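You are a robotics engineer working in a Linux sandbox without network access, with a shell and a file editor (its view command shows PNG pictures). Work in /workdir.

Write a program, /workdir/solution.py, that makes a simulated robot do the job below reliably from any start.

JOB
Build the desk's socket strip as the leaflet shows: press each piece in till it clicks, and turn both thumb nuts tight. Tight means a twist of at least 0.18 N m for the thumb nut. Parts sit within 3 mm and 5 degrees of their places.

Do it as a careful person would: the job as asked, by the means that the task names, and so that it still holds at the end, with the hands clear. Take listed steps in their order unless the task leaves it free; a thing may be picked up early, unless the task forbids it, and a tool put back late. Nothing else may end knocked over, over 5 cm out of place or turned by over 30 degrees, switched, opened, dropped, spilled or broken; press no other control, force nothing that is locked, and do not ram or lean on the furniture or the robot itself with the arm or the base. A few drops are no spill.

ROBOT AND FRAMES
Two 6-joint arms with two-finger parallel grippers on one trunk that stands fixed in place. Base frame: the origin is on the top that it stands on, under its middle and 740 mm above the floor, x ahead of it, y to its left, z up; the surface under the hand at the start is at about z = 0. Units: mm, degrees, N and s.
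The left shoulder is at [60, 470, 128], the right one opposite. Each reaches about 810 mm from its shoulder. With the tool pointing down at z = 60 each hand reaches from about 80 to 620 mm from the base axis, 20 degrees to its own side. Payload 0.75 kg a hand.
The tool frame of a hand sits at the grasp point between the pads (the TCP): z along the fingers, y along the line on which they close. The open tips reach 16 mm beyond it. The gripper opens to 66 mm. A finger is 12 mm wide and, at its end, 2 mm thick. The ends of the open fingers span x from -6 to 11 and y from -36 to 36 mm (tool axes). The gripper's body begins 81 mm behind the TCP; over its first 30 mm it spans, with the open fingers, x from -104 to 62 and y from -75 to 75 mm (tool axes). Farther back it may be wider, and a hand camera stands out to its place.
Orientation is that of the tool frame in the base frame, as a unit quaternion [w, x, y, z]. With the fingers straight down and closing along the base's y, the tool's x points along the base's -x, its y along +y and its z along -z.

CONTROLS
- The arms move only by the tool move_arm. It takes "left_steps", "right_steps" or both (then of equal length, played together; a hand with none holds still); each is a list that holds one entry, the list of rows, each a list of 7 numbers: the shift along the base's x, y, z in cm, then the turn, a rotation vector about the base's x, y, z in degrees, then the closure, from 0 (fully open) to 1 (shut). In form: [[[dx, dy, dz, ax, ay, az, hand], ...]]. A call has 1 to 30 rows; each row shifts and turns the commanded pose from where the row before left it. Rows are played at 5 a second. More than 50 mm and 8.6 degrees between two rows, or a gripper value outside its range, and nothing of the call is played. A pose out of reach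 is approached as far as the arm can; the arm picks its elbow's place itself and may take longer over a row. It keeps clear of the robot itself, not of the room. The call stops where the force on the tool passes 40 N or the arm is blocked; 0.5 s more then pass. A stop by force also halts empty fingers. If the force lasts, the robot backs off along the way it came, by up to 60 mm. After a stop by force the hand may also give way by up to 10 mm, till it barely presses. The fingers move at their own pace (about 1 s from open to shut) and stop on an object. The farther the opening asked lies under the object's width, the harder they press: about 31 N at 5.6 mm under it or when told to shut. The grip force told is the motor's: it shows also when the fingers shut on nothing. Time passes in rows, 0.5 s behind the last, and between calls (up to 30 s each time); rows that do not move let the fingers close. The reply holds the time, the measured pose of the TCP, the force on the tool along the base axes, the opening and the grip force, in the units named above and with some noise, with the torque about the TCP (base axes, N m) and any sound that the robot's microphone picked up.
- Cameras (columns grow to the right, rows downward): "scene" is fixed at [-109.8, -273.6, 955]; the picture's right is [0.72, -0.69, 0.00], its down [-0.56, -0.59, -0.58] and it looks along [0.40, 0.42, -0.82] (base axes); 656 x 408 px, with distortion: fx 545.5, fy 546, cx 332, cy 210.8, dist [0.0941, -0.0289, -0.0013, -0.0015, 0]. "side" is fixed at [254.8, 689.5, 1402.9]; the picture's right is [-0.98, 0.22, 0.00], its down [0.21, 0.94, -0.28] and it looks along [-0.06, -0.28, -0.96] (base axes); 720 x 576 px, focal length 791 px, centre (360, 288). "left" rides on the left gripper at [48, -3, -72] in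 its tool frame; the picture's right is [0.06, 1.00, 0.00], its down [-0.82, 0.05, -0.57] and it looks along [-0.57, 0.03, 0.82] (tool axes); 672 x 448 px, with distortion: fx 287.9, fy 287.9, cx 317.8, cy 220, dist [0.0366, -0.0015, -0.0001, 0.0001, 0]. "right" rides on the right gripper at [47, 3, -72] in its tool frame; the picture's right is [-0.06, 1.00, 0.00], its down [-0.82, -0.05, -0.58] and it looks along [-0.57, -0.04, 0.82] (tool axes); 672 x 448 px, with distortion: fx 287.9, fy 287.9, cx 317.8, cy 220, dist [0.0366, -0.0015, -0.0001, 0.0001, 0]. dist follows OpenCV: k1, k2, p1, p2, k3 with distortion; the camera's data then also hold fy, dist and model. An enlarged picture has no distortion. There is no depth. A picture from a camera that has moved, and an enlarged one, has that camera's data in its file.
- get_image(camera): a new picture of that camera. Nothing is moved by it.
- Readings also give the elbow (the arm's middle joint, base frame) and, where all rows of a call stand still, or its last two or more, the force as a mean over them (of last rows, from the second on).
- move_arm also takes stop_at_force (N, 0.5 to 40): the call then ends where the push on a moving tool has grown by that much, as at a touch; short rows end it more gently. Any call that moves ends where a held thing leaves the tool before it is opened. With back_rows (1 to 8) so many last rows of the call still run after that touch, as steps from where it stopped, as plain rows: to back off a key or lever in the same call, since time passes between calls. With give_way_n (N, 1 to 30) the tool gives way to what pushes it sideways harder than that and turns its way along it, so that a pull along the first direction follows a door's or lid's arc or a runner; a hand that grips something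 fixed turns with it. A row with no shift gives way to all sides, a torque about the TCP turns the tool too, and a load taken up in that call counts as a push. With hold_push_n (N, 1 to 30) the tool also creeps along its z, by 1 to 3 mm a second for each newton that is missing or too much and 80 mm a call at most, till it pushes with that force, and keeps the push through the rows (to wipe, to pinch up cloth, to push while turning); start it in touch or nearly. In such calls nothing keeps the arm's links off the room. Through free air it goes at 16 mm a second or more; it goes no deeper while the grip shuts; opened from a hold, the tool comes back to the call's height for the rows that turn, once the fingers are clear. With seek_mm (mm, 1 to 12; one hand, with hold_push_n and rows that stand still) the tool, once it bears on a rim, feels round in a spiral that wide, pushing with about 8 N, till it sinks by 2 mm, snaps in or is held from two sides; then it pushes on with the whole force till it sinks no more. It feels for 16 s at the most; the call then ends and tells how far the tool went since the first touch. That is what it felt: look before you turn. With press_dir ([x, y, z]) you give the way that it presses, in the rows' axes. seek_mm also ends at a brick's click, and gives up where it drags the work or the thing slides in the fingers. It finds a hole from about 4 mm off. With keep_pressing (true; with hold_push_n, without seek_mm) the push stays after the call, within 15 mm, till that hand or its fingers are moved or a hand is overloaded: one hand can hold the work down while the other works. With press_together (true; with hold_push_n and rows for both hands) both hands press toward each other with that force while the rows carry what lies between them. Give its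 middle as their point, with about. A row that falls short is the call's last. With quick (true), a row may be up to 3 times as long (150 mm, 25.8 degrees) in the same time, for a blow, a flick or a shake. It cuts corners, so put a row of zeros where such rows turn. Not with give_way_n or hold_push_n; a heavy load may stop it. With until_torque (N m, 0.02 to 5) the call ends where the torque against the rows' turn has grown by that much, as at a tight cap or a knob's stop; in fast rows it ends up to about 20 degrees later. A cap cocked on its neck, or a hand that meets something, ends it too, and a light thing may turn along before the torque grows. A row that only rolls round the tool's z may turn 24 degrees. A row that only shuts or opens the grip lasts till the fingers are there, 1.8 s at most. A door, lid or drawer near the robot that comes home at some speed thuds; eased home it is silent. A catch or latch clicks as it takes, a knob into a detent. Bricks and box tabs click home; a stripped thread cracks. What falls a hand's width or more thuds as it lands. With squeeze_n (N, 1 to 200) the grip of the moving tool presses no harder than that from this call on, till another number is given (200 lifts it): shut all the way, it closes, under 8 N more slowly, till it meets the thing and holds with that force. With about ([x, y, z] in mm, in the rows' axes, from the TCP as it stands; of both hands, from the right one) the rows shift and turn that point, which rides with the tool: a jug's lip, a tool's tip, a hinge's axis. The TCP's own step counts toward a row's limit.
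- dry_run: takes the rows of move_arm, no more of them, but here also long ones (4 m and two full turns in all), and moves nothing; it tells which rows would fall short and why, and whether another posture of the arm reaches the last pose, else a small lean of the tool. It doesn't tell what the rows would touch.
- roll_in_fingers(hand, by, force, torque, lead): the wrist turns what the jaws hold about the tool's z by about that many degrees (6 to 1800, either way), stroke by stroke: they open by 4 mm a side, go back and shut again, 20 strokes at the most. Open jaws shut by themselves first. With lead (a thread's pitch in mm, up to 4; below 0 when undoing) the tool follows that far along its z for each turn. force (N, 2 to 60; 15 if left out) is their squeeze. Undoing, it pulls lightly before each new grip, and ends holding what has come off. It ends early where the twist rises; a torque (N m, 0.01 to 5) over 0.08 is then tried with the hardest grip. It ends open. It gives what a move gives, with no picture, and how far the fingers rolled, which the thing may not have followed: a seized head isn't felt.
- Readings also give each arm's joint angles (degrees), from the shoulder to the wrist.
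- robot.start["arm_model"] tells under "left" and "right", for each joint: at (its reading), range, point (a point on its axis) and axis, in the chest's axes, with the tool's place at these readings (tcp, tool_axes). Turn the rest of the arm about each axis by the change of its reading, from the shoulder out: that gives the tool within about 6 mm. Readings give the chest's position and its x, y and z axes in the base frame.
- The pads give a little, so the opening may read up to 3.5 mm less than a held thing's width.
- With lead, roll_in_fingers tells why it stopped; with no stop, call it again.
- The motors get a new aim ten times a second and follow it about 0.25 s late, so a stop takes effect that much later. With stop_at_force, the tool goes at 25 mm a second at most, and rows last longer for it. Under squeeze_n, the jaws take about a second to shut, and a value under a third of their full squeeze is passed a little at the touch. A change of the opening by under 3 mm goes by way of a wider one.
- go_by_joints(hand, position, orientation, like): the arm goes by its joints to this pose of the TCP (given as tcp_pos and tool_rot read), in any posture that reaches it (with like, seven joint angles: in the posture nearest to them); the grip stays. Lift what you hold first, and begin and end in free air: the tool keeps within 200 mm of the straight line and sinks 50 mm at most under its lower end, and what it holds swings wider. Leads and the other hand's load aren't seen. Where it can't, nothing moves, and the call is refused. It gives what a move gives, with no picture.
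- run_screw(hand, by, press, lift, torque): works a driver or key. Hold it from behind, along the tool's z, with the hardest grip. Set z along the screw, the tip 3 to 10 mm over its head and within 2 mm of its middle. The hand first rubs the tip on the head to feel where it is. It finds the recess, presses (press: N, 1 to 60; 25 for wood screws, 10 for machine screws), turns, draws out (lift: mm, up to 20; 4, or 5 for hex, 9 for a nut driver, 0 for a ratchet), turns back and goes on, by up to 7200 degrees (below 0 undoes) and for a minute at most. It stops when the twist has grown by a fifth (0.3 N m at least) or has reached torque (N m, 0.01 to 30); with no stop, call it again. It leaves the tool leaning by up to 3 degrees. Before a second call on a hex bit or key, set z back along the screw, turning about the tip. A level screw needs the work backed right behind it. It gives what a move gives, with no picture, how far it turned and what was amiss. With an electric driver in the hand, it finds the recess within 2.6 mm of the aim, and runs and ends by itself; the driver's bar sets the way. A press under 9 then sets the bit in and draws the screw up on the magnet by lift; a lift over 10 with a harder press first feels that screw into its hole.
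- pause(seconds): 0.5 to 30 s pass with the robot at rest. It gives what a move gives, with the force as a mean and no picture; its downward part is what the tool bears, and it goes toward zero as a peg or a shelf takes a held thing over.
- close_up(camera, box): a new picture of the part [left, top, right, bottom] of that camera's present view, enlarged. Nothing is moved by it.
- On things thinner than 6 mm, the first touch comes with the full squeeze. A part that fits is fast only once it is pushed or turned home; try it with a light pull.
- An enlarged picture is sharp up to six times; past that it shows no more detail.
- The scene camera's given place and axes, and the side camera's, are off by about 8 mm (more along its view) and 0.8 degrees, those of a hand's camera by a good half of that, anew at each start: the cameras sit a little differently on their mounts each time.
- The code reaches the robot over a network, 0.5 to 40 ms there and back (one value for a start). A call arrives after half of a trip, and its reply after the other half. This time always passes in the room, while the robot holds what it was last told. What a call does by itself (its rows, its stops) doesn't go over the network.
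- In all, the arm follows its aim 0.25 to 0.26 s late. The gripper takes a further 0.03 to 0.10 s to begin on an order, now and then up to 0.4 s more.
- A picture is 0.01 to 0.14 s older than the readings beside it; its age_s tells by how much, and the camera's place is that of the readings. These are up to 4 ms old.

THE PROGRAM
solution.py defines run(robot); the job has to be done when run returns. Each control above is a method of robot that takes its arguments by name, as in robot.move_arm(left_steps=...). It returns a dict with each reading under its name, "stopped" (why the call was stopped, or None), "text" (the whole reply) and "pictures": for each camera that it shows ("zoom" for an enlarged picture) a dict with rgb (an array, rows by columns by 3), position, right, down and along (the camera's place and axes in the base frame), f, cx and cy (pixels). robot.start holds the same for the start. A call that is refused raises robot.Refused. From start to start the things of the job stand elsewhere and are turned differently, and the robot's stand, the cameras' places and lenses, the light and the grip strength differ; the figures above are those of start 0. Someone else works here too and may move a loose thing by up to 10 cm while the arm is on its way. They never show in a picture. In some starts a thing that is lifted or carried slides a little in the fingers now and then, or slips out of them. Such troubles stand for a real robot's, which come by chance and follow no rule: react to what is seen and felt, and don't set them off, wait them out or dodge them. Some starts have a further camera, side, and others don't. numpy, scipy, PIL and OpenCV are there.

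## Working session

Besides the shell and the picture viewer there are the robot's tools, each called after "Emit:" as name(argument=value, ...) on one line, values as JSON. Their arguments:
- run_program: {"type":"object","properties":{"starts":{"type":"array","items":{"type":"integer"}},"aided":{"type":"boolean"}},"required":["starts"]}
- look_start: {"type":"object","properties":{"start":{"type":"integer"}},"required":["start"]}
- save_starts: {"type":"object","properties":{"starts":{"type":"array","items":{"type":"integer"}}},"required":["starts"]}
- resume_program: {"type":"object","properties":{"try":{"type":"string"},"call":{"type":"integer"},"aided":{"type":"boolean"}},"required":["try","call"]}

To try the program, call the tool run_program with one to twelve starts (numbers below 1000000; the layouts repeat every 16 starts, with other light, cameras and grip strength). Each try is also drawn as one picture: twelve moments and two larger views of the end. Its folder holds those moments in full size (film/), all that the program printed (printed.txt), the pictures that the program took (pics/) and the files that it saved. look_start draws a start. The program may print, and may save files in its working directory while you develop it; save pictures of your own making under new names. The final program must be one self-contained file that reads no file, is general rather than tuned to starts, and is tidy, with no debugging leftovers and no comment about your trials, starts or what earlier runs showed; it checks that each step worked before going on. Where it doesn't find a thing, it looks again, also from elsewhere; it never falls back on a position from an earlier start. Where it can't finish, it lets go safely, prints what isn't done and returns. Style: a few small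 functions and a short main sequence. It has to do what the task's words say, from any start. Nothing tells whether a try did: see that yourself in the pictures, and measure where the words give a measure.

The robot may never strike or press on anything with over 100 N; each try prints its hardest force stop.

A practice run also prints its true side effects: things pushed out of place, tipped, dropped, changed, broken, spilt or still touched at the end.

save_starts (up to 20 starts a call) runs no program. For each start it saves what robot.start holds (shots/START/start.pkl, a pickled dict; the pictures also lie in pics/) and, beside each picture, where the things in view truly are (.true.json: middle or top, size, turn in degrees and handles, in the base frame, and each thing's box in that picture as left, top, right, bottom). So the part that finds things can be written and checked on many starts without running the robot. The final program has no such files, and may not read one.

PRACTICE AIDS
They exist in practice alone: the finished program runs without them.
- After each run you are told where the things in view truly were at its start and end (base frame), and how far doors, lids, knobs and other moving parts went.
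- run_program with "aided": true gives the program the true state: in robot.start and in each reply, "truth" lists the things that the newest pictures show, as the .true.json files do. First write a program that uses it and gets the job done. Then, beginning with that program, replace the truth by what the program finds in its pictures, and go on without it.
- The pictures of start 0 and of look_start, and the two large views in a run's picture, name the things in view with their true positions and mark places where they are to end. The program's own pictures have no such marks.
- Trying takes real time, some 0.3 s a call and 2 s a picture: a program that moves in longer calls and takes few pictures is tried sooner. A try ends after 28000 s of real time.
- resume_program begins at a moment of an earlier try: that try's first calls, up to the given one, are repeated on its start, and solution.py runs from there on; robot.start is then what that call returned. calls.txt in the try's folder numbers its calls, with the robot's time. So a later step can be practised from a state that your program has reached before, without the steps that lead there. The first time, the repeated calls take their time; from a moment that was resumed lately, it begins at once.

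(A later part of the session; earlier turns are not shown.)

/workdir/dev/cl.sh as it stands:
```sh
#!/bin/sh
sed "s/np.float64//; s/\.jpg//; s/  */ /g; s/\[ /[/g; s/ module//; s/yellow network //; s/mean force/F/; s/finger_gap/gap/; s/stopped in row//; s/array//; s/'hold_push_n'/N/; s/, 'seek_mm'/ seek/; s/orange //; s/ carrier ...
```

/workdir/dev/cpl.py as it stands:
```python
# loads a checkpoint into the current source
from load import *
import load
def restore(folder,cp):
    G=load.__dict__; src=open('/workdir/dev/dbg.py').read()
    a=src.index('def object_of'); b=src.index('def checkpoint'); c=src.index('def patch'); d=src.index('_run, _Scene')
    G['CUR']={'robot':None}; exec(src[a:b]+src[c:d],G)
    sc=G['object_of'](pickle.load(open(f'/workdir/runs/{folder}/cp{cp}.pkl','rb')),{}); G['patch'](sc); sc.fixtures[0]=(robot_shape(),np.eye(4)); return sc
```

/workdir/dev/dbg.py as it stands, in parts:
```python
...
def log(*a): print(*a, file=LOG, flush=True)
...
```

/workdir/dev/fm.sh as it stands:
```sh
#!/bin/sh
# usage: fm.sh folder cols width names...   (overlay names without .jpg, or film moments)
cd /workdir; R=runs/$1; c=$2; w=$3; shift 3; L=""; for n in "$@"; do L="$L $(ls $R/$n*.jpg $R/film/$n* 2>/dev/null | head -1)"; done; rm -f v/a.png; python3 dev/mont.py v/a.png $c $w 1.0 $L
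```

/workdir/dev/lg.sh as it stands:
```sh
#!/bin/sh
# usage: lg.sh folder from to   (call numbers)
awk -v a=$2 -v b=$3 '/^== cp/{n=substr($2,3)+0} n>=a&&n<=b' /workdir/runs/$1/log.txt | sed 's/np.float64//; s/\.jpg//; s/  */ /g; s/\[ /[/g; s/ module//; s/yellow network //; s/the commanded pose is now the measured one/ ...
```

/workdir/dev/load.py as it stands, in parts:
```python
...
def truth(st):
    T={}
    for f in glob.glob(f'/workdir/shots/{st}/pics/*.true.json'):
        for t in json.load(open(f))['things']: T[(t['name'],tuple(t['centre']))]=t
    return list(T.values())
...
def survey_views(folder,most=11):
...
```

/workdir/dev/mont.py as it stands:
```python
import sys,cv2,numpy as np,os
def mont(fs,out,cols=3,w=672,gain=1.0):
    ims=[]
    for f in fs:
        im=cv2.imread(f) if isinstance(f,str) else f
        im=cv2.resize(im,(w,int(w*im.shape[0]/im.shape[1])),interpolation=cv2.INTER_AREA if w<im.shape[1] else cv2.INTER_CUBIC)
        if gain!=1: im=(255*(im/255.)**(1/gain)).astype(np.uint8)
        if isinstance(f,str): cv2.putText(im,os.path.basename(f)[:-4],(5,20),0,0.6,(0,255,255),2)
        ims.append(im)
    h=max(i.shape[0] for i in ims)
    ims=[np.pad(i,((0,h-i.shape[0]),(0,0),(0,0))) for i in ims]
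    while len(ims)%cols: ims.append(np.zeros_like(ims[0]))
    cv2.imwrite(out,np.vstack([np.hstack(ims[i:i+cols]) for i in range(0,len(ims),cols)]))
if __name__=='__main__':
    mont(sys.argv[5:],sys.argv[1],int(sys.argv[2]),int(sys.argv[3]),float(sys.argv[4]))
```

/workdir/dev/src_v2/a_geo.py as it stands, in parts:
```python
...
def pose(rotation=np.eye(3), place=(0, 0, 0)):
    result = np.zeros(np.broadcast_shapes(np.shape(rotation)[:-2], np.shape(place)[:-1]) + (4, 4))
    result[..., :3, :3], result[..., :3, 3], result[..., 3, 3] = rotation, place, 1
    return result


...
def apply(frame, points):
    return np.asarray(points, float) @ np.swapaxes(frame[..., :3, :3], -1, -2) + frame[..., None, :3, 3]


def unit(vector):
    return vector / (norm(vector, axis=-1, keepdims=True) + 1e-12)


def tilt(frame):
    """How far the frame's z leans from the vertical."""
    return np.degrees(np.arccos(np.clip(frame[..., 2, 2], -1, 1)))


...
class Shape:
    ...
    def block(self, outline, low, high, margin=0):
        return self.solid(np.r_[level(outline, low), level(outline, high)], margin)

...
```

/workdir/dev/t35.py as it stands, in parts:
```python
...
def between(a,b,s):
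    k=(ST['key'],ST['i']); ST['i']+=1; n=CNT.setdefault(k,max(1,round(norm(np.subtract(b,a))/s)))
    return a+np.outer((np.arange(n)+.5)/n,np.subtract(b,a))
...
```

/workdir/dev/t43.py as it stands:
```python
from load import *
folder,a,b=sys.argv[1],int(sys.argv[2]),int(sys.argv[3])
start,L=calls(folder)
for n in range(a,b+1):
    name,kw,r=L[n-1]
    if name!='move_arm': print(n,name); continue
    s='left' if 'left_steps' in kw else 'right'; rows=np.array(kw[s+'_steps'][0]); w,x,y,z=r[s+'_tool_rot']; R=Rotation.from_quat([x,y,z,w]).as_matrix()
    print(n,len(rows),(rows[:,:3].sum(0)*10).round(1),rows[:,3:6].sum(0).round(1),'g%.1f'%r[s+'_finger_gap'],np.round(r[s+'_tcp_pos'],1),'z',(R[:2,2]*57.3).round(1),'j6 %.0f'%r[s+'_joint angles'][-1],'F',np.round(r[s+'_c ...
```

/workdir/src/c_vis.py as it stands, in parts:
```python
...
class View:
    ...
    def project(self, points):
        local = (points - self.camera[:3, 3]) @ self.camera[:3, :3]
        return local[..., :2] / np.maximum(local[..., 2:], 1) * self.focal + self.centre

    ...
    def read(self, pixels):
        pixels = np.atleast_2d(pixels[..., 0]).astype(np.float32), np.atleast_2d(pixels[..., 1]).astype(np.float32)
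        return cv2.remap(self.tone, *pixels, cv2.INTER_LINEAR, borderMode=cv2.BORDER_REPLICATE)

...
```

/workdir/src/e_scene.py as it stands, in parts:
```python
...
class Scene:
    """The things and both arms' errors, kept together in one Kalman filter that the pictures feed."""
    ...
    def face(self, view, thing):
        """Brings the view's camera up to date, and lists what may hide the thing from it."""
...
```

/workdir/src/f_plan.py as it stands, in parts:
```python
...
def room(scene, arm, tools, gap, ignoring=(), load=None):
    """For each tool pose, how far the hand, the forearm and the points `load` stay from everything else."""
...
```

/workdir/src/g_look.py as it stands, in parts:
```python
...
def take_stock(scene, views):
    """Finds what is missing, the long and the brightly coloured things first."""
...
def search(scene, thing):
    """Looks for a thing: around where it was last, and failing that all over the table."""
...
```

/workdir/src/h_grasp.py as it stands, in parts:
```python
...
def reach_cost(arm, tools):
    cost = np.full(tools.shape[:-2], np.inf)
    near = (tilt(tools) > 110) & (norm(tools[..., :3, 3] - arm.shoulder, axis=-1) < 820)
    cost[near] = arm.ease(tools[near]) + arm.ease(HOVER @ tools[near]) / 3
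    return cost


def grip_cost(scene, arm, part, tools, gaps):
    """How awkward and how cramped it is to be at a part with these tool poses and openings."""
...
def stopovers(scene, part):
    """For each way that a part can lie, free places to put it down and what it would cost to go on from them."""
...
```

```bash
cd /workdir; for s in 16 17 18 19 21 23 24 26 27 31; do echo "$s: $(awk '/^ tighten/{printf " | "} /^ stroke/{s=1} s&&/^   -> /{gsub(/np.float64|\(|\)|,/,""); printf "%s ",$2; s=0}' runs/021_start$s/log.txt)"; grep -h "'sits', 'thumb" runs/021_start$s/log.txt | dev/cl.sh 100 | cut -c26- | tr '\n' ' '; echo; done
```

```text
16:  | 0.29 0.36  | 0 0 0 0 0 0 0 0 0.32 
 (7.5), ([0.2, 0.1, 7.5, 0.4, 0.1, -0 ]))  (7.2), ([0.7, -0.8, 7.2, -0.3, 2.1, 0.2]))  (6.9), ([1.2, 0.9, 6.9, -1 , -0.3, -0.1]))  (0), ([0.5, 0.1, 0 , 0.5, 0.4, 0.5])) 
17:  | 0 0 0 0.22 0 0 0 0 0.31  | 0 0 0 0 0 0 0 0 0.33 
 (5.9), ([0.1, -1 , 5.9, 0.3, 0.2, 0.2]))  (0.5), ([-0.4, 0.9, 0.5, 0.6, -0.3, -0.2]))  (4.6), ([-0.1, 0 , 4.6, 1 , -0.5, 0.1]))  (-0.5), ([-0.4, -0.2, -0.5, 1.6, -0 , -0.1])) 
18:  | 0.33  | 0 0 0 0 0 0 0 0 0.32 
 (7.2), ([-0 , -0.1, 7.2, 0.3, -0.6, -0 ]))  (6.4), ([-0.1, 0.4, 6.4, 0.9, 0.2, 0.1]))  (6.3), ([-0.4, -0.2, 6.3, 0.7, -0.1, 0.2]))  (0.5), ([-0.2, -0.3, 0.5, -0.2, 1.1, -0.1])) 
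19:  | 0 0 0 0.14 0 0 0.22 0.11 0 0.31  | 0 0 0 0 0 0 0 0 0.31 
 (6.6), ([-0.1, 0.7, 6.6, 0.4, 0.2, 0.4]))  (0.1), ([0.9, 0.8, 0.1, -0.2, -0.9, 0.3]))  (4.7), ([-0.2, -0 , 4.7, 0.9, -0.6, 0 ]))  (-0.2), ([-0.4, -0.6, -0.2, 1.3, 0.2, 0 ])) 
21:  | 0 0 0 0 0 0 0 0 0.31  | 0 0 0 0 0 0 0 0 0.31 
 (5.7), ([-0.1, -0 , 5.7, 0.3, -0.1, 0 ]))  (-0.9), ([0.5, -0.3, -0.9, 0.6, -0.1, 0.2]))  (5.2), ([0 , 0.7, 5.2, -0.4, 1 , -0.1]))  (0.3), ([-0 , 0.4, 0.3, -1.1, 0.8, 0.2])) 
23:  | 0 0 0 0 0 0 0 0 0.33  | 0 0 0 0 0 0.1 0 0 0.3 
 (6), ([0.1, 0.7, 6 , -0.7, -0.9, -0.1]))  (0.7), ([0.1, 0.9, 0.7, 0.6, 0.7, -0.1]))  (5.3), ([-0.5, -0.7, 5.3, 1.1, -0.3, -0.2]))  (-0.5), ([-0.5, -0.2, -0.5, 0.7, -0.1, -0 ])) 
24:  | 0 0 0 0 0 0 0 0.12 0.33  | 0 0 0 0 0 0 0 0 0.33 
 (5.1), ([0.2, 0.7, 5.1, 0.4, 0.1, -0.1]))  (-1.4), ([-0.5, 0.2, -1.4, -0.5, 0.4, 0.2]))  (5.3), ([0.5, -1.1, 5.3, 0.5, -0.4, 0 ]))  (-0.9), ([0.2, -0.4, -0.9, 1 , 0.5, 0.1])) 
26:  | 0 0 0 0 0 0 0 0 0.33  | 0 0 0 0 0 0 0 0 0.38 
 (6.4), ([-0.1, 0.3, 6.4, 0.4, -0.7, 0.1]))  (-0.3), ([0.4, 0.8, -0.3, -0.2, -0.5, 0 ]))  (5.8), ([-0 , -0.4, 5.8, -0.1, 0.7, 0.1]))  (0), ([0.2, -1 , 0 , -0.5, 0.2, 0 ])) 
27:  | 0 0.1 0.16 0.27 0 0.13 0 0 0.21 0 0 0.14 0.3  | 0 0 0 0 0 0 0 0 0.3 
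 (5.5), ([-0.6, -0.1, 5.5, 0.6, 1 , 0.2]))  (-0.2), ([-0.6, 1 , -0.2, -0.1, -0.9, 0.1]))  (5.1), ([-0.4, -0.1, 5.1, 0.7, -0.6, -0.1]))  (-0), ([-0.3, -0.4, -0 , 1.1, 0.4, 0.1])) 
31:  | 0 0 0 0 0 0.05 0.17 0 0 0.32  | 0 0 0 0 0 0 0 0 0.32 
 (7), ([-0 , 0.3, 7 , -0.3, -0.1, -0.2]))  (0), ([-0.2, 0.1, 0 , -0 , 0.6, 0.1]))  (4.4), ([-0.8, -1.2, 4.4, 1 , -0.6, 0.3]))  (-1.8), ([0.4, -0.6, -1.8, -0.2, -0.6, 0.1])) 
```

```bash
cd /workdir/dev; python3 t43.py 021_start16 413 426 | ./cl.sh 150; cd ..; dev/lg.sh 021_start16 382 382 | dev/cl.sh 120; dev/fm.sh 021_start16 2 560 f382_111 f386 f415 f428_115
```

```text
413 6 [0 0 0.] [-5.8 1.6 100.3] g39.3 [285.2 76.4 71.3] z [3.2 3.3] j6 163 F [-2 7 -9] T [0.02 -0.16 -0.07] 
414 4 [0 0 0.] [0.9 0.3 -12 ] g39.5 [283 73.7 71.5] z [2.8 2.7] j6 151 F [-1 0 -7] T [0.08 -0.15 0.11] 
415 close_up
416 4 [-5.3 8.5 -10.1] [-2.1 -0.2 -1 ] g39.5 [276.2 77.3 55.3] z [2.6 0.7] j6 150 F [3 -10 -6] T [0.05 -0.28 0 ] 
417 1 [2.1 4.3 0 ] [-0.2 -0.8 0.2] g39.5 [275.8 80.3 55.3] z [3 0.6] j6 150 F [1 -9 -7] T [0.05 -0.2 0.05] 
418 1 [2.5 1.3 0 ] [-0.1 -0.4 0.3] g40 [277 81.9 55.2] z [3.3 0.6] j6 150 F [1 -9 -6] T [0.04 -0.06 0.05] 
419 1 [1.3 -0.4 0 ] [-0.1 -0 0.2] g39.6 [278.3 82.4 55.5] z [3.6 0.7] j6 150 F [1 -7 -8] T [0.04 -0.07 0.08] 
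420 2 [0 0 0.] [0 0 0.] g21.2 [279.4 82.6 55.5] z [3.7 0.4] j6 150 F [2 -8 0] T [0.1 0.22 0.04] 
421 24 [0 0 0.] [21.1 -7.1 -264.1] g21.2 [278.6 82.2 55.2] z [3.2 -0 ] j6 126 F [1 -2 0] T [0.26 0 -0.2 ] 
422 2 [0 0 0.] [0.2 -0 -2.5] g21.2 [278.6 82.2 55 ] z [3.3 0.1] j6 126 F [-1 0 1] T [0.06 0.11 0.26] 
423 2 [0 0 0.] [0.2 -0 -2.5] g21.2 [278.4 82 55 ] z [3.2 -0 ] j6 124 F [1 -1 0] T [0.2 0.17 0.31] 
424 2 [0 0 0.] [0.2 -0 -2.5] g21.2 [278.8 81.8 55.1] z [3.3 -0 ] j6 121 F [2 -4 0] T [0.34 0.23 0.49] 
425 2 [0 0 0.] [0 0 0.] g40.1 [279 81.2 55.2] z [3.4 -0.3] j6 120 F [0 0 0] T [-0.09 0.01 0.01] 
426 3 [1 -0.5 26 ] [-0.8 -0.6 0.2] g40.1 [277.5 84 67.5] z [2.9 0.9] j6 119 F [1 0 -3] T [-0.09 0.02 0.02] 
== cp382 cpu=85 thumb nut
 tighten #382 t=534.9 thumb nut [281.7 73.5 55.6] yaw 179 tilt 1
 stroke #383 t=541.2 left thumb nut [281.7 73.5 55.6] yaw 179 tilt 1
 f386_112 trough s0.83 c0.86 sh0.94 m16.8 [0.7 -0.3 -0.1 -0.3 0.1 0 ]
 #394 {'until_torque': 0.2} t: 554.8 | wrist_torque: [0.07, 0.03, -0.27] | gap: 23.4 |  5: the torque grew by the amount
 -> ((0.29), ([284.3, 241.7]))
 stroke #412 t=572.2 left thumb nut [281.9 73.7 48.1] yaw 179 tilt 0
 f415_113 trough s0.46 c0.86 sh0.85 m3.6 [-3.7 10.4 2.7 0.5 0.1 -0.7]
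 #421 {'until_torque': 0.2} t: 582.3 | wrist_torque: [0.26, 0, -0.2] | gap: 21.2 |  3: the torque grew by the amount ask
 -> ((0.36), ([280.7, 251.5]))
 height_in_seat #427 t=589.1 thumb nut [276.3 83.5 48.1] yaw 178 tilt 0
 f428_114 trough s0.79 c0.79 sh0.49 m10.1 [-6.2 -9.3 -0.6 -0.4 0.2 -2.4]
 f428_115 thumb nut s0.78 c0.95 sh1.00 m3.8 [-0.8 -0.7 7.2 2.1 0.2 0.2]
 -> ('sits', 'thumb nut', (7.2), ([0.7, -0.8, 7.2, -0.3, 2.1, 0.2]))
```

View /workdir/v/a.png

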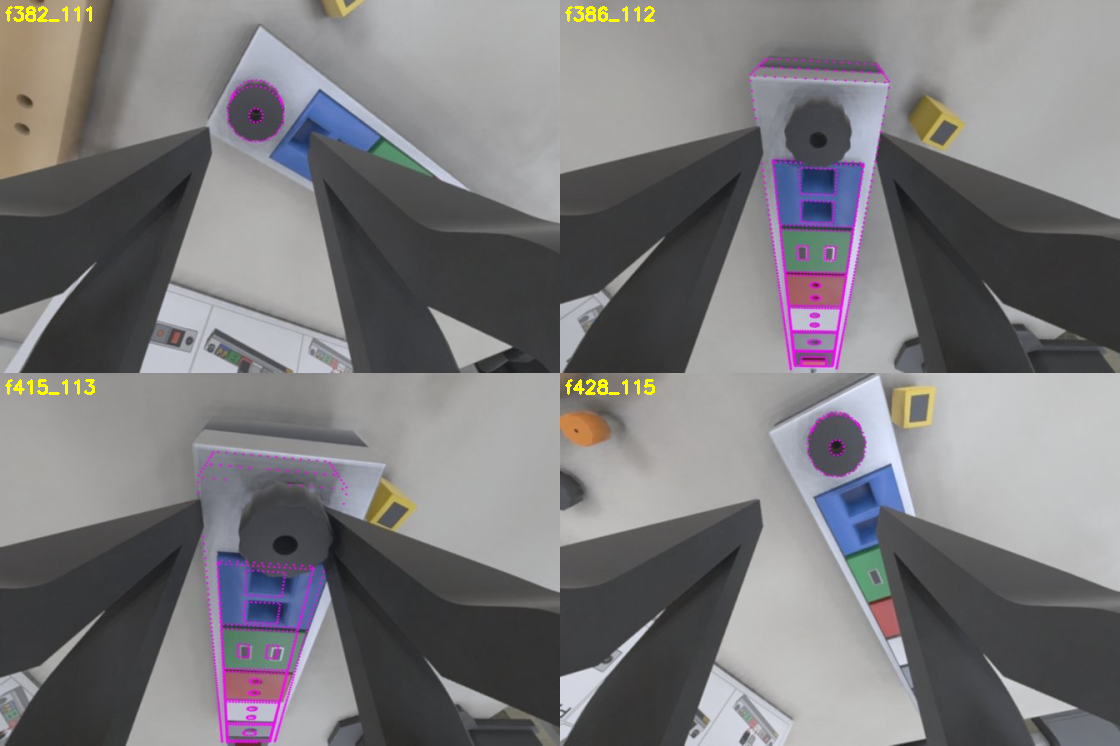

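```bash
cd /workdir; for s in 16 27; do echo "=== $s"; awk '/^== cp.*charger/{p=1} p' runs/021_start$s/log.txt | grep -vE "^     f.* (trough|yellow|orange|block)" | grep -vE "^ (fetch|line_up|recover)" | dev/cl.sh 165 | grep -vE "^ f[0-9].* s(0.[6-9]|1)" | head -70; done
```

```text
=== 16
== cp728 cpu=135 white charger
 f731_195 white charger s0.55 c0.96 sh0.92 m1.9 [-5.5 7.7 -3.8 0.6 0.1 -0.6]
 f733_197 white charger s0.28 c0.91 sh1.00 m-0.2 [1.5 -5.6 0.1 0.2 0.2 6.8]
 -> [('right', 'width', (37), 'gap', 36, 'lean', 0)]
== cp747 cpu=141 white charger
 set_down #748 t=1091 right
== cp753 cpu=145 white charger
 f757_201 white charger s0.44 c0.76 sh0.64 m0.6 [1.9 3.7 -0.7 0.1 -0.2 -0.6]
 f759_203 white charger s0.53 c0.34 sh1.00 m-2.1 [1.4 -5.5 7 -1.1 -0 -2.7]
 -> [('left', 'width', (37), 'gap', 35.9, 'lean', 50)]
== cp764 cpu=146 white charger
 -> (([-0.6, -0 , 21.9, -0.3, -0.1, -0.1]), 'lean', 40)
 press_in #781 t=1146.8 left
 #786 {N: 5} t: 1153.3 | F: [4.41, -1.18, 5.41] | gap: 35.9
 #788 {N: 15 seek: 3} t: 1159.8 | F: [3.6, -0.23, 8.38] | gap: 35.9 | went: [-0.5, -0.3, -6.3] | heard: snap |  15: sank
 -> (([0.3, -2 , -1 , -1.4, 0.7, -0.5]), 'clicks', 10)
== cp791 cpu=151 white charger
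 height_in_seat #791 t=1165.1 white charger [269.9 271 50.5] yaw -94 tilt 1
 -> ('sits', 'white charger', (1.9), ([0.2, -0.5, 1.9, 1 , 0.3, -0.2]))
== cp792 cpu=152 black charger
 f794_214 black charger s0.59 c1.00 sh0.65 m2.2 [-3.4 -1.6 -1.6 0.3 0.5 0.4]
 f796_216 black charger s0.24 c0.72 sh1.00 m-2.3 [-11.9 3.4 -1.9 -0.4 0.2 1.8]
 -> [('left', 'width', (37), 'gap', 36.3, 'lean', 49)]
== cp805 cpu=153 black charger
 -> (([0 , 0.4, 15.1, 0.3, -0.3, 0 ]), 'lean', 38)
 press_in #824 t=1205.3 left
 #825 {N: 5} t: 1208.9 | F: [-1.15, 0.66, 5.32] | gap: 36.3
 #827 {N: 15 seek: 3} t: 1221.4 | F: [-0.04, 0.33, 8.65] | gap: 36.3 | went: [6.1, 5.2, -1.2]
 -> (([-2.9, 7.9, 14 , 0.7, -1.2, 0.6]), 'clicks', 10)
== cp831 cpu=159 black charger
 push_home #831 t=1228.2 black charger [276.7 224.4 70.6] yaw -93 tilt 1
 #836 {N: 8} t: 1241 | F: [0.41, -0.32, 1.66] | gap: 11.8
 #838 {N: 24} t: 1245.2 | F: [-2.1, 3.01, 15.6] | gap: 14.2 |  5: the force on the tool passed its limit at 42 N
 push_home #840 t=1249.3 black charger [276.7 224.4 70.6] yaw -93 tilt 1
 #847 {N: 8} t: 1258.5 | F: [0.3, -0.39, 1.61] | gap: 12.1
 #849 {N: 30} t: 1262.5 | F: [-1.77, 2.56, 13.67] | gap: 14.1 |  5: the force on the tool passed its limit at 47 N
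 push_home #851 t=1266.7 red socket ?
!! #851 Trouble('neither hand can get onto the red socket')
 push_home #853 t=1269.2 white charger ?
 #862 {N: 8} t: 1282 | F: [1.78, 6.01, 9.88] | gap: 11.9
 #864 {N: 30} t: 1286.1 | F: [-3.29, 5.31, 16.75] | gap: 12.5 |  4: the force on the tool passed its limit at 47 N
 height_in_seat #866 t=1290.2 black charger [276.7 224.4 70.6] yaw -93 tilt 1
 f867_230 black charger s0.48 c0.05 sh0.65 m-2.7 [-1.9 1.1 11.4 -0.2 -3.3 0.1]
 -> ('sits', 'black charger', inf, ([-3 , 7.9, 14 , 0.7, -1.2, 0.5]))
== cp868 cpu=164 black charger
 search #868 t=1292.6 black charger [276.7 224.4 70.6] yaw -93 tilt 1 MISSING
 find black charger [89 233 9.5] yaw 87 tilt 90
== cp874 cpu=279 black charger
 f878_232 black charger s0.47 c1.00 sh0.66 m1.2 [7.9 -4.2 -2.6 -0.1 -0.5 1.6]
 f878_234 black charger s0.18 c0.86 sh0.76 m-2 [11.4 4.6 -1.9 0.5 -0.2 6.4]
 f880_236 black charger s0.29 c0.51 sh1.00 m-1.9 [1.8 -2 -1 0 0.1 -5.8]
 f880_237 black charger s0.35 c0.39 sh1.00 m-2 [0.7 0.2 1.1 0 0.6 1.9]
 f880_238 black charger s0.21 c0.45 sh1.00 m-4.1 [11.2 -6.2 -2.5 0.4 -0.5 -10.4]
 -> [('left', 'width', (37), 'gap', 35.9, 'lean', 41)]
== cp884 cpu=281 black charger
 -> (([0.3, 0.5, 21.2, 0.1, -0.1, 0 ]), 'lean', 50)
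 press_in #898 t=1373.9 left
 #902 {N: 5} t: 1380.8 | F: [-2.12, 0.28, 4.47] | gap: 35.9
 #904 {N: 15 seek: 3} t: 1395.2 | F: [0.29, -0.79, 9.11] | gap: 35.9 | went: [1.1, 0.8, -7.1] | heard: snap |  15: sank
 -> (([-0.3, 2 , -2.3, 1.6, -1.1, -0.6]), 'clicks', 11)
== cp907 cpu=285 black charger
 height_in_seat #907 t=1400.5 black charger [271.2 222.1 54.2] yaw 87 tilt 2
 -> ('sits', 'black charger', (-1.9), ([-0 , 0.8, -1.9, -1.3, -0.4, 0.1]))
END 910 1410.7
=== 27
== cp912 cpu=175 white charger
 f914_212 white charger s0.33 c0.90 sh1.00 m-0.3 [-8.3 -0.3 -3.5 0 0.1 -5.1]
 f916_214 white charger s0.27 c0.86 sh1.00 m-0.6 [5.5 -3.1 -0.1 0 -0.3 8.3]
 -> [('left', 'width', (37), 'gap', 35.9, 'lean', 1)]
== cp920 cpu=180 white charger
 set_down #921 t=1380.5 left
== cp926 cpu=184 white charger
 f929_218 white charger s0.47 c0.78 sh0.71 m0.7 [-1.9 8 -2.1 0.1 -0.1 -0.2]
 f931_220 white charger s0.21 c0.22 sh1.00 m-4 [5.7 2.1 -0.9 -0.2 0.1 -3 ]
 -> [('left', 'width', (37), 'gap', 35.8, 'lean', 50)]
== cp935 cpu=185 white charger
 -> (([-0.3, 0.2, 20.1, -0.4, -0 , -0 ]), 'lean', 33)
 press_in #948 t=1425.9 left
 #961 {N: 5} t: 1438.4 | F: [-2.12, -0.56, 6.85] | gap: 35.8
 #963 {N: 15 seek: 3} t: 1458.1 | F: [0.3, 0.41, 9.19] | gap: 35.8 | went: [1.1, -2.8, -3.5]
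 -> (([0.1, -2.5, 13.8, 0.6, 1.2, -0.8]), 'clicks', 7)
== cp967 cpu=191 white charger
 push_home #967 t=1464.7 white charger [265.3 205.6 65.2] yaw -91 tilt 1
 #973 {N: 8} t: 1478.1 | F: [0.42, -0.67, 1.67] | gap: 12.1
 #975 {N: 24} t: 1484.2 | F: [-4.96, 5.37, 23.95] | gap: 11.5
 push_home #977 t=1488.3 white charger [265.3 205.6 65.2] yaw -91 tilt 1
 #984 {N: 8} t: 1497.5 | F: [0.57, -0.56, 1.75] | gap: 11.8
 #986 {N: 30} t: 1501.7 | F: [-3.38, 4.38, 16.15] | gap: 11.7 |  5: the force on the tool passed its limit at 43 N
 push_home #988 t=1505.8 white socket ?
 #993 {N: 8} t: 1514.4 | F: [-0.31, 0.87, 10.44] | gap: 34.7
 #995 {N: 30} t: 1518.5 | F: [-3.27, 4.08, 15.63] | gap: 34.7 |  5: the force on the tool passed its limit at 43 N
 push_home #997 t=1522.6 fuse ?
 #1003 {N: 8} t: 1532.9 | F: [-0.34, 1.13, 10.78] | gap: 6
 #1005 {N: 30} t: 1537.1 | F: [-3.31, 4.13, 18.18] | gap: 6.3 |  5: the force on the tool passed its limit at 44 N
 height_in_seat #1007 t=1541.2 white charger [265.3 205.6 65.2] yaw -91 tilt 1
 f1008_235 white charger s0.57 c0.17 sh0.42 m-0.3 [-0.2 0.6 11.7 -0.7 -0.4 0.3]
 -> ('sits', 'white charger', inf, ([-0.1, -3.2, 13.8, 0.6, 1.2, -0.9]))
== cp1010 cpu=198 white charger
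 search #1010 t=1545 white charger [265.3 205.6 65.2] yaw -91 tilt 1 MISSING
 find white charger [152.6 116.5 9.5] yaw 176 tilt 90
== cp1016 cpu=307 white charger
 f1018_237 white charger s0.59 c1.00 sh1.00 m2.6 [-8.8 -2.2 -0.2 0 0.3 -1.2]
 f1018_238 white charger s0.50 c0.99 sh1.00 m1.4 [-1.2 15.3 2.5 -0.1 0 -0.6]
 f1018_239 white charger s0.43 c0.97 sh1.00 m0.6 [5.1 15.8 0.1 0.1 -0.1 -0.7]
 f1018_241 black charger s0.42 c1.00 sh1.00 m1.4 [-4.6 -3.9 -1.7 -0.7 0.2 -7.6]
 f1020_243 white charger s0.41 c0.99 sh1.00 m0.8 [-7.4 -0.1 -1.7 0.2 0.6 -2.8]
 f1020_244 white charger s0.15 c0.91 sh1.00 m-1.9 [-1.2 9.1 0 -0 0 1.8]
 f1020_245 white charger s0.11 c0.88 sh1.00 m-2.3 [4.4 6.3 -0.5 -0 -0.3 -6.3]
 -> [('left', 'width', (37), 'gap', 35.9, 'lean', 29)]
== cp1025 cpu=309 white charger
 -> (([-0.4, 0.1, 18.9, -0 , 0.2, -0.1]), 'lean', 60)
 press_in #1039 t=1616.7 left
 #1043 {N: 5} t: 1622.5 | F: [-1.3, -0.87, 4.64] | gap: 35.9
 #1045 {N: 15 seek: 3} t: 1632.1 | F: [-0.2, 0.11, 9.06] | gap: 35.9 | went: [0.1, -0.4, -6.3] | heard: snap |  15: sank
 -> (([-0.1, 0.7, 0.2, 0.5, 1.3, -0.4]), 'clicks', 8)
== cp1048 cpu=312 white charger
 height_in_seat #1048 t=1637.8 white charger [269 204.7 51.6] yaw 91 tilt 1
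 -> ('sits', 'white charger', (1.1), ([0.5, 1.1, 1.1, -0.3, 0.8, -0.3]))
== cp1049 cpu=313 black charger
 f1052_256 black charger s0.39 c0.91 sh1.00 m0.9 [-2.2 4.9 -0.6 -0.1 0.2 0.3]
 f1054_258 black charger s0.37 c0.90 sh1.00 m-0.1 [1.6 7.1 -2.9 0.3 -0.1 2.6]
 #1061 t: 1657 | gap: 50.9 |  1: the force on the tool passed its limit at 44 N
!! #1061 Trouble('the left arm was stopped')
== cp1063 cpu=315 black charger
 f1065_260 black charger s0.30 c0.93 sh1.00 m-0.1 [5.2 0.5 -1.2 0.1 -0.1 -4.1]
 f1067_262 black charger s0.37 c0.89 sh1.00 m-0.2 [7.9 0.9 -2.8 0.4 -0.4 0.4]
 -> [('left', 'width', (37), 'gap', 36.1, 'lean', 30)]
== cp1082 cpu=316 black charger
 -> (([-0.2, 0.5, 21.7, 0.2, -0 , -0 ]), 'lean', 60)
 press_in #1103 t=1699.3 left
 #1106 {N: 5} t: 1704.4 | F: [1.39, 0.49, 4.66] | gap: 36.1
 #1108 {N: 15 seek: 3} t: 1716.8 | F: [2.52, -0.36, 8.6] | gap: 36.1 | went: [-1.1, 0.4, -7.2] | heard: snap |  15: sank
 -> (([0.6, -2.2, -2.8, -1.4, -0.4, 0.5]), 'clicks', 9)
== cp1111 cpu=320 black charger
 height_in_seat #1111 t=1721.9 black charger [265.6 155.3 53.6] yaw -89 tilt 2
```

```bash
cd /workdir; dev/lg.sh 021_start27 935 935 | dev/cl.sh 110 | head -12; ls runs/021_start27/f9[3-6]* | tr '\n' ' ' | sed 's/runs.021_start27.//g'; dev/fm.sh 021_start27 3 500 f916_213 f931_219 f936 f946 f965 f1054_257
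```

```text
== cp935 cpu=185 white charger
 f936_221 white charger s0.87 c0.60 sh0.96 m4.1 [1.2 -0.4 0.9 -0.2 -0.1 -0.3]
 line_up #936 t=1407.7 left
 f939_222 white charger s0.81 c1.00 sh0.97 m5.4 [-3.7 0 -1.9 0.1 5.7 0.7]
 f939_223 trough s0.73 c0.78 sh0.50 m10.5 [-1.2 0.4 1.1 -0.3 -0 0.1]
 f941_224 white charger s0.79 c1.00 sh0.99 m5.3 [-0.2 -0.3 -0.2 0.2 0.2 -0.1]
 f941_225 trough s0.68 c0.84 sh0.52 m9.8 [-0.5 -0.3 0.1 -0.1 0.1 0 ]
 f946_226 white charger s0.72 c0.94 sh1.00 m4.1 [0.1 -0.9 4.5 0.3 1.4 0.4]
 f946_227 trough s0.68 c0.83 sh0.50 m9.6 [-0 -0.2 -0.1 -0 -0.1 0 ]
 -> (([-0.3, 0.2, 20.1, -0.4, -0 , -0 ]), 'lean', 33)
 press_in #948 t=1425.9 left
 #961 {N: 5} t: 1438.4 | F: [-2.12, -0.56, 6.85] | gap: 35.8
f931_219.jpg f931_220.jpg f936_221.jpg f939_222.jpg f939_223.jpg f941_224.jpg f941_225.jpg f946_226.jpg f946_227.jpg f965_228.jpg f965_229.jpg f969_230.jpg 
```

View /workdir/v/a.png

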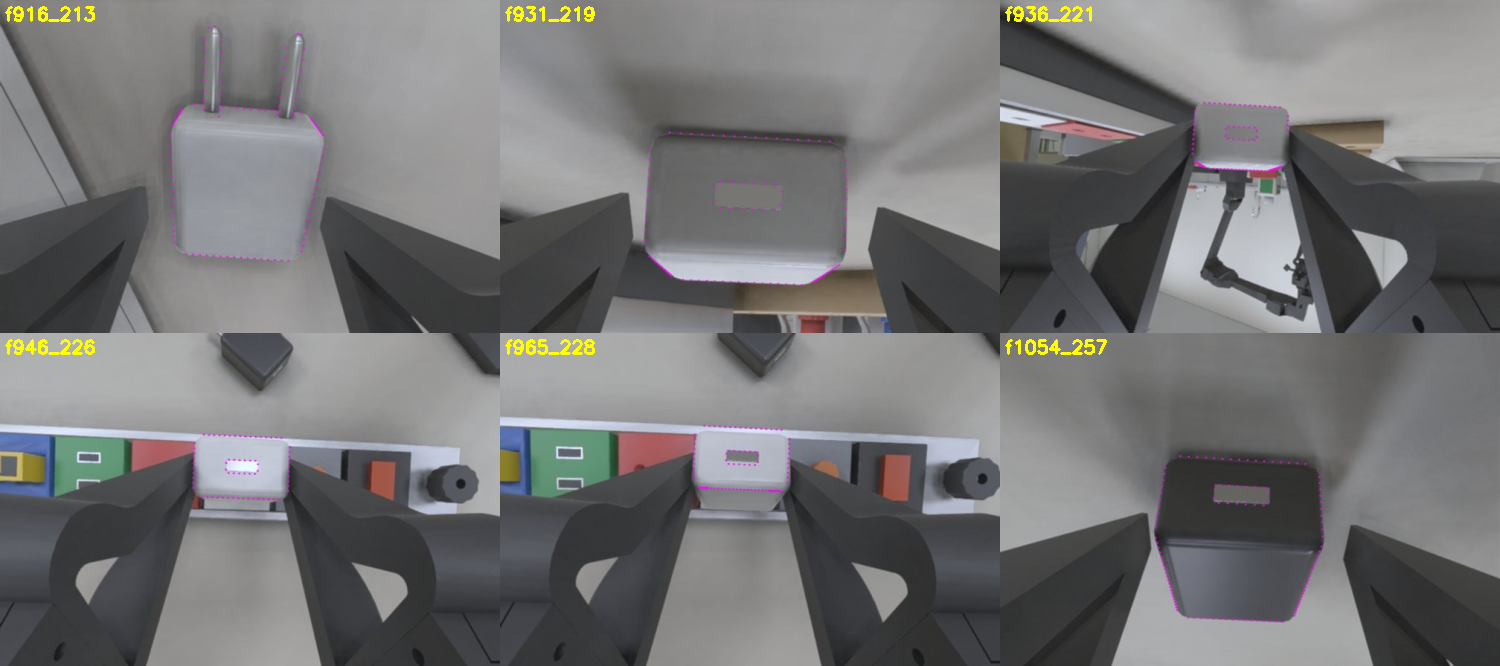

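```bash
cd /workdir/dev; cat > t44.py <<'E'
import re,glob,sys
from cpl import *
for f in sorted(glob.glob(f'/workdir/runs/{sys.argv[1]}_start*/log.txt')):
    folder=f.split('/')[-2]
    for blk in open(f).read().split('== cp')[1:]:
        if 'charger' in blk.split('\n')[0] and 'press_in' in blk:
            cp=int(blk.split()[0]); sc=restore(folder,cp); arm=[a for a in sc.arms if a.held][0]
            eye=apply(arm.grasp,arm.lens.camera[:3,3])[0]; ang=np.degrees(np.arccos(unit(eye)[2]))
            res=re.findall(r'-> \(array\(\[(.*?)\]\)',blk); went=re.search(r'went: (\[.*?\])',blk)
            print(folder[4:],arm.held.name[:5],arm.side[0],'w',arm.width,'lean %.0f view %.0f camx %+.0f'%(180-tilt(arm.grasp),ang,np.sign(arm.grasp[2,0])),'|',' '.join(res[0].split()[:3]),'|',' '.join(res[-1].split()),went and went[1],'snap' in blk)
E
python3 t44.py 021 | ./cl.sh 170
```

```text
start16 white l w 37 lean 40 view 10 camx +1 | -0.6, -0 , | 0.3, -2 , -1 , -1.4, 0.7, -0.5 [-0.5, -0.3, -6.3] True
start16 black l w 37 lean 40 view 10 camx +1 | 0 , 0.4, | -2.9, 7.9, 14 , 0.7, -1.2, 0.6 [6.1, 5.2, -1.2] False
start16 black l w 37 lean 50 view 18 camx +1 | 0.3, 0.5, 21.2, | -0.3, 2 , -2.3, 1.6, -1.1, -0.6 [1.1, 0.8, -7.1] True
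start17 white r w 37 lean 60 view 29 camx +1 | 0.5, -0.1, 17.8, | -0.8, 0.9, -0.8, 0.2, -1.1, 0.3 [0.6, 0.8, -9] True
start17 black l w 37 lean 60 view 24 camx +1 | -0.4, 0.3, 16.6, | 0.4, 1.1, 1.6, 0.4, 1.7, 0.1 [0.2, -1.4, -7.2] False
start18 white l w 37 lean 40 view 10 camx +1 | -0.1, -0 , | -0.6, -0.9, -0.9, -0.8, 0.1, -0.5 [0.2, 0.3, -6.7] True
start18 black l w 37 lean 50 view 67 camx -1 | 0.1, 0 , | -0.9, 2.4, -1.7, -0.1, 0.9, 0.2 [0.8, -0.1, -10.8] True
start19 white l w 37 lean 50 view 17 camx +1 | -0 , -0.3, | 0.8, -0.1, -1.9, -0.6, 0.3, 0.3 [0.6, -0.1, -11.6] True
start19 black l w 37 lean 50 view 17 camx +1 | 0 , 0.4, | 0.5, 15.7, 1.3, 29.2, 0.6, -0.5 [0.2, -0.6, -7.5] False
start21 white l w 37 lean 50 view 70 camx -1 | -0.4, 0.4, 18 | -0.7, -2.3, 1.6, 1.5, -1.1, -0.1 [-0.6, -0.6, -10] False
start21 black r w 37 lean 50 view 65 camx -1 | 0.2, 0.2, 15.6, | -0.4, -0.9, 5.6, 0.6, -0.7, 1.1 [0.8, 1.2, -5.2] False
start26 white r w 37 lean 50 view 69 camx -1 | 0.2, 0.2, 19.4, | 0.5, -1.8, -0.2, -0.7, 0.8, -0.2 [0.8, 1.1, -6.6] True
start26 black l w 37 lean 50 view 18 camx +1 | -0.4, -0.2, 18.4, | -0.1, 2.8, -3.2, 0.4, -0.8, 0 [-1.4, -1.3, -11.4] True
start27 white l w 37 lean 40 view 10 camx +1 | -0.3, 0.2, 20.1, | 0.1, -2.5, 13.8, 0.6, 1.2, -0.8 [1.1, -2.8, -3.5] False
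start27 white l w 37 lean 60 view 78 camx -1 | -0.4, 0.1, 18.9, | -0.1, 0.7, 0.2, 0.5, 1.3, -0.4 [0.1, -0.4, -6.3] True
start27 black l w 37 lean 60 view 26 camx +1 | -0.2, 0.5, 21.7, | 0.6, -2.2, -2.8, -1.4, -0.4, 0.5 [-1.1, 0.4, -7.2] True
start31 white l w 37 lean 50 view 20 camx +1 | -0.5, -0.1, 21 | 0.5, 1 , 3.2, -0.1, -0.7, 0.2 [-0.1, 0.3, -8.1] False
start31 black r w 37 lean 50 view 68 camx -1 | -0.2, -0.1, 19.1, | -0.7, 2.5, 3.7, -1.2, -0.7, 0.8 [1.5, 0.7, -6.7] False
```

```bash
cd /workdir/dev; cat > t45.py <<'E'
from cpl import *
import glob
for folder in ('021_start23','021_start24'):
    cp=max(int(f.split('cp')[-1][:-4]) for f in glob.glob(f'/workdir/runs/{folder}/cp*.pkl'))
    sc=restore(folder,cp); part=[p for p in sc.parts if not p.fitted][0]
    print(folder,part.name,part.pose.round(2), part.missing,sc.block.pose[:3,3])
    places=stopovers(sc,part); print('onward',places[1].min(1))
    for arm in sc.arms:
        tools=part.pose@part.grasps; r=reach_cost(arm,tools); ok=np.isfinite(r)
        cost=grip_cost(sc,arm,part,tools,part.widths+14)
        print(arm.side,'reach',ok.sum(),'able',np.isfinite(cost).sum(),ok.any() and np.sort(room(sc,arm,tools[ok],50,[part]))[::-1][:8])
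E
python3 t45.py; cd ..; python3 dev/mont.py v/a.png 2 700 1.0 $(ls runs/021_start24/pics/*side* runs/021_start24/pics/*scene* 2>/dev/null | head -2); ls runs/021_start24/film
```

```text
021_start23 white charger [[  0.     0.     1.   601.14]
 [  1.     0.    -0.     1.24]
 [ -0.     1.    -0.     9.5 ]
 [  0.     0.     0.     1.  ]] False [365.3  -29.31  12.21]
onward [14.18 11.71 47.31]
left reach 0 able 0 False
right reach 0 able 0 False
021_start24 orange fuse carrier [[   0.92   -0.4    -0.    423.8 ]
 [   0.4     0.92   -0.   -159.64]
 [   0.      0.      1.     15.01]
 [   0.      0.      0.      1.  ]] False [ 368.7  -134.25   12.01]
onward [  1.45  38.12 111.42]
left reach 8 able 0 [ -4.9   -4.99  -6.25  -7.12  -9.1  -11.76 -13.12 -31.47]
right reach 226 able 0 [-0.99 -1.17 -1.33 -1.89 -1.9  -2.02 -2.06 -2.1 ]
00_0s.png
01_46s.png
02_115s.png
03_146s.png
04_214s.png
05_299s.png
06_416s.png
07_569s.png
08_788s.png
09_921s.png
10_1083s.png
11_1242s.pngTraceback (most recent call last):
  File "/workdir/dev/mont.py", line 15, in <module>
    mont(sys.argv[5:],sys.argv[1],int(sys.argv[2]),int(sys.argv[3]),float(sys.argv[4]))
    ~~~~^^^^^^^^^^^^^^^^^^^^^^^^^^^^^^^^^^^^^^^^^^^^^^^^^^^^^^^^^^^^^^^^^^^^^^^^^^^^^^^
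  File "/workdir/dev/mont.py", line 6, in mont
    im=cv2.resize(im,(w,int(w*im.shape[0]/im.shape[1])),interpolation=cv2.INTER_AREA if w<im.shape[1] else cv2.INTER_CUBIC)
                              ^^^^^^^^
AttributeError: 'NoneType' object has no attribute 'shape'
```

```bash
cd /workdir; python3 - <<'E'
import sys; sys.path.insert(0,'dev')
from load import *
print([ (t['name'],t['centre'],t.get('size')) for t in truth(8) if 'fuse c' in t['name'] or 'block' in t['name']])
sc,V=survey_views('021_start24'); ims=[]
for v in V:
    sc.face(v,None); u=v.project(np.array([420,-157,20.]))
    if (u>40).all() and (u<v.size-40).all():
        x,y=u.astype(int); ims.append(cv2.resize(v.rgb[y-40:y+40,x-40:x+40,::-1],None,fx=4,fy=4,interpolation=cv2.INTER_CUBIC))
sc,V=survey_views('021_start23'); im2=[]
for v in V:
    sc.face(v,None); u=v.project(np.array([112,-85,12.]))
    if (u>40).all() and (u<v.size-40).all():
        x,y=u.astype(int); im2.append(cv2.resize(v.rgb[y-40:y+40,x-40:x+40,::-1],None,fx=4,fy=4,interpolation=cv2.INTER_CUBIC))
print(len(ims),len(im2)); z=np.zeros((320,320,3),np.uint8)
cv2.imwrite('v/a.png',np.vstack([np.hstack((ims+[z]*4)[:4]),np.hstack((im2+[z]*4)[:4])]))
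E
```

```text
[('orange fuse carrier', [418.0, -156.0, 23.0], [16.0, 16.0, 30.0])]
3 7
```

View /workdir/v/a.png

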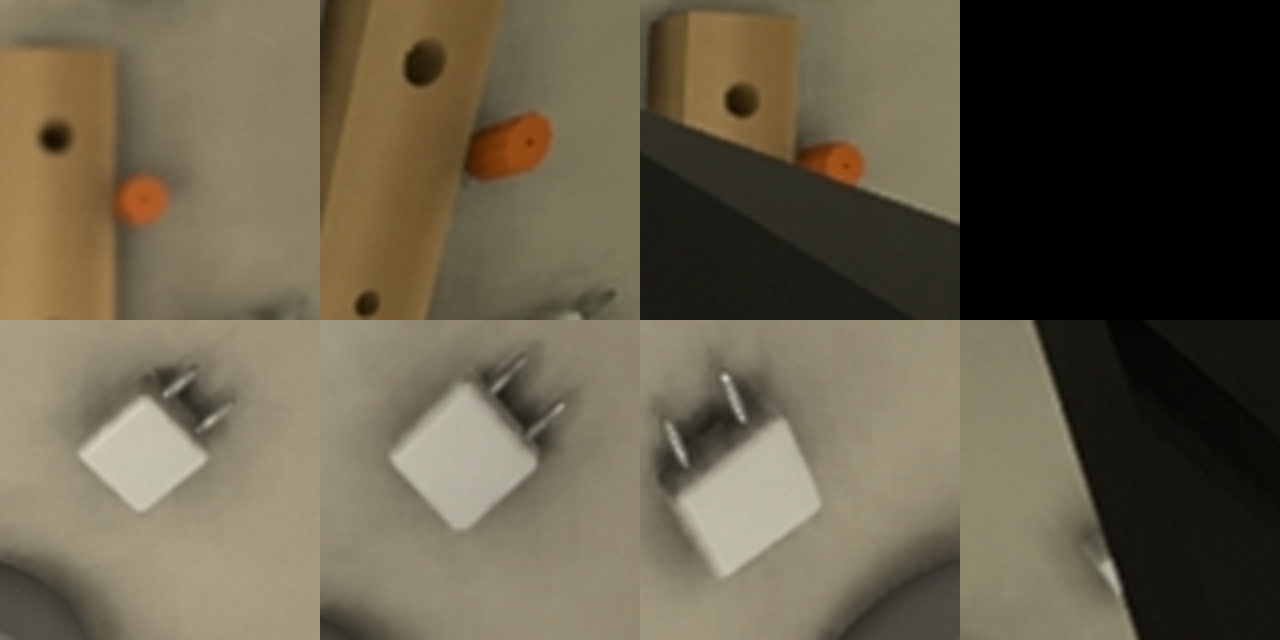

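```bash
cd /workdir/dev; cat > t46.py <<'E'
from load import *
import load
folder,name=sys.argv[1:3]
sc,V=survey_views(folder)
inner=Scene.sightings
def sightings(self,thing,views):
    for fit,view,at,d in inner(self,thing,views):
        if thing.name==name: print(V.index(view),fit.pose[:3,3].round(),'s%.2f c%.2f sh%.2f m%.1f'%(fit.score,fit.colour,fit.share,fit.merit))
        yield fit,view,at,d
Scene.sightings=sightings
c0=Scene.confirm
def confirm(self,thing,at,d,views):
    r=c0(self,thing,at,d,views)
    if thing.name==name: print('confirm',at[:3,3].round(),r)
    return r
Scene.confirm=confirm
lp=load.likely_places
def likely(view,thing):
    for p in lp(view,thing):
        if thing.name==name: print('   place',V.index(view),np.round(p,2))
        yield p
load.likely_places=likely
take_stock(sc,V)
E
python3 t46.py 021_start23 "white charger"
```

```text
   place 0 [  0.63  96.   -69.     0.  ]
   place 0 [  0.38 204.    24.     0.  ]
   place 0 [  0.22 168.    33.     0.  ]
   place 1 [  0.59  96.   -72.     0.  ]
   place 1 [ 0.24 72.    6.    0.  ]
   place 1 [  0.22 177.    24.     0.  ]
   place 2 [  0.74 546.   -18.     0.  ]
   place 2 [  0.52 588.   -18.     0.  ]
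   place 2 [  0.52  99.   -66.     0.  ]
   place 3 [  0.55 102.   -63.     0.  ]
   place 3 [  0.49 546.   -15.     0.  ]
   place 3 [  0.3 585.  -15.    0. ]
   place 4 [  0.28 201.   183.     0.  ]
   place 4 [  0.26 261.   261.     0.  ]
   place 4 [  0.17 450.   117.     0.  ]
   place 5 [  0.71 105.   -75.     0.  ]
   place 5 [  0.31 198.   165.     0.  ]
   place 5 [  0.24 168.   240.     0.  ]
   place 6 [  0.72 546.   -18.     0.  ]
   place 6 [  0.47 591.   -39.     0.  ]
   place 6 [  0.41 636.   -33.     0.  ]
   place 7 [  0.36 321.   507.     0.  ]
   place 7 [  0.32 537.   657.     0.  ]
   place 7 [  0.28 546.   -24.     0.  ]
   place 8 [  0.37 174.   504.     0.  ]
   place 8 [  0.22 159.   153.     0.  ]
   place 8 [  0.21 159.   537.     0.  ]
   place 9 [  0.37 177.   516.     0.  ]
   place 9 [  0.28 243.   495.     0.  ]
   place 9 [  0.22 267.   522.     0.  ]
   place 10 [  0.31 261.   339.     0.  ]
   place 10 [  0.25 471.   657.     0.  ]
   place 10 [  0.24 195.   165.     0.  ]
2 [551. -13.   9.] s0.49 c0.92 sh0.99 m2.2
6 [555.  -3.  10.] s0.44 c0.81 sh0.57 m0.5
5 [ 96. -91.  11.] s0.43 c0.95 sh0.69 m1.0
0 [105. -84.   8.] s0.60 c0.67 sh1.00 m1.9
2 [588. -16.  10.] s0.50 c0.97 sh1.00 m2.6
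6 [593. -26.   9.] s0.47 c1.00 sh0.78 m1.7
6 [646. -51.  14.] s0.50 c0.85 sh1.00 m1.5
0 [197.  40.  11.] s0.26 c0.56 sh0.70 m-2.0
8 [190. 520.  11.] s0.23 c0.76 sh0.69 m-1.6
9 [192. 526.   9.] s0.26 c1.00 sh0.52 m-0.4
confirm [588. -18.  10.] 2
```

```bash
cd /workdir; python3 - <<'E'
import sys; sys.path.insert(0,'dev')
from load import *
sc,V=survey_views('021_start23'); take_stock(sc,V); ims=[]
for k in (2,0):
    v=V[k]; sc.face(v,None); im=v.rgb[:,:,::-1].copy()
    sh,at=sc.fixtures[1]
    for pc in sh.pieces[:5]:
        w=apply(at,pc); 
        for i in range(len(w)):
            for j in range(i):
                pts=between(w[i],w[j],8); pts=pts[((pts-v.camera[:3,3])@v.camera[:3,2])>30]
                if (abs(w[i]-w[j])<1).sum()>=1:
                    for u in v.project(pts): cv2.circle(im,tuple(np.clip(u,-9,999).astype(int)),1,(0,0,255),-1)
    ims.append(im)
cv2.imwrite('v/a.png',np.hstack(ims)); print(sc.block.pose[:3,3])
for st in [0]+list(range(2,15)): print(st,[(t['name'],t['centre'],t['size']) for t in truth(st) if 'leaflet' in t['name']])
E
```

```text
[361.58 -28.76  12.07]
0 []
2 []
3 []
4 []
5 []
6 []
7 []
8 []
9 []
10 []
11 []
12 []
13 []
14 []
```

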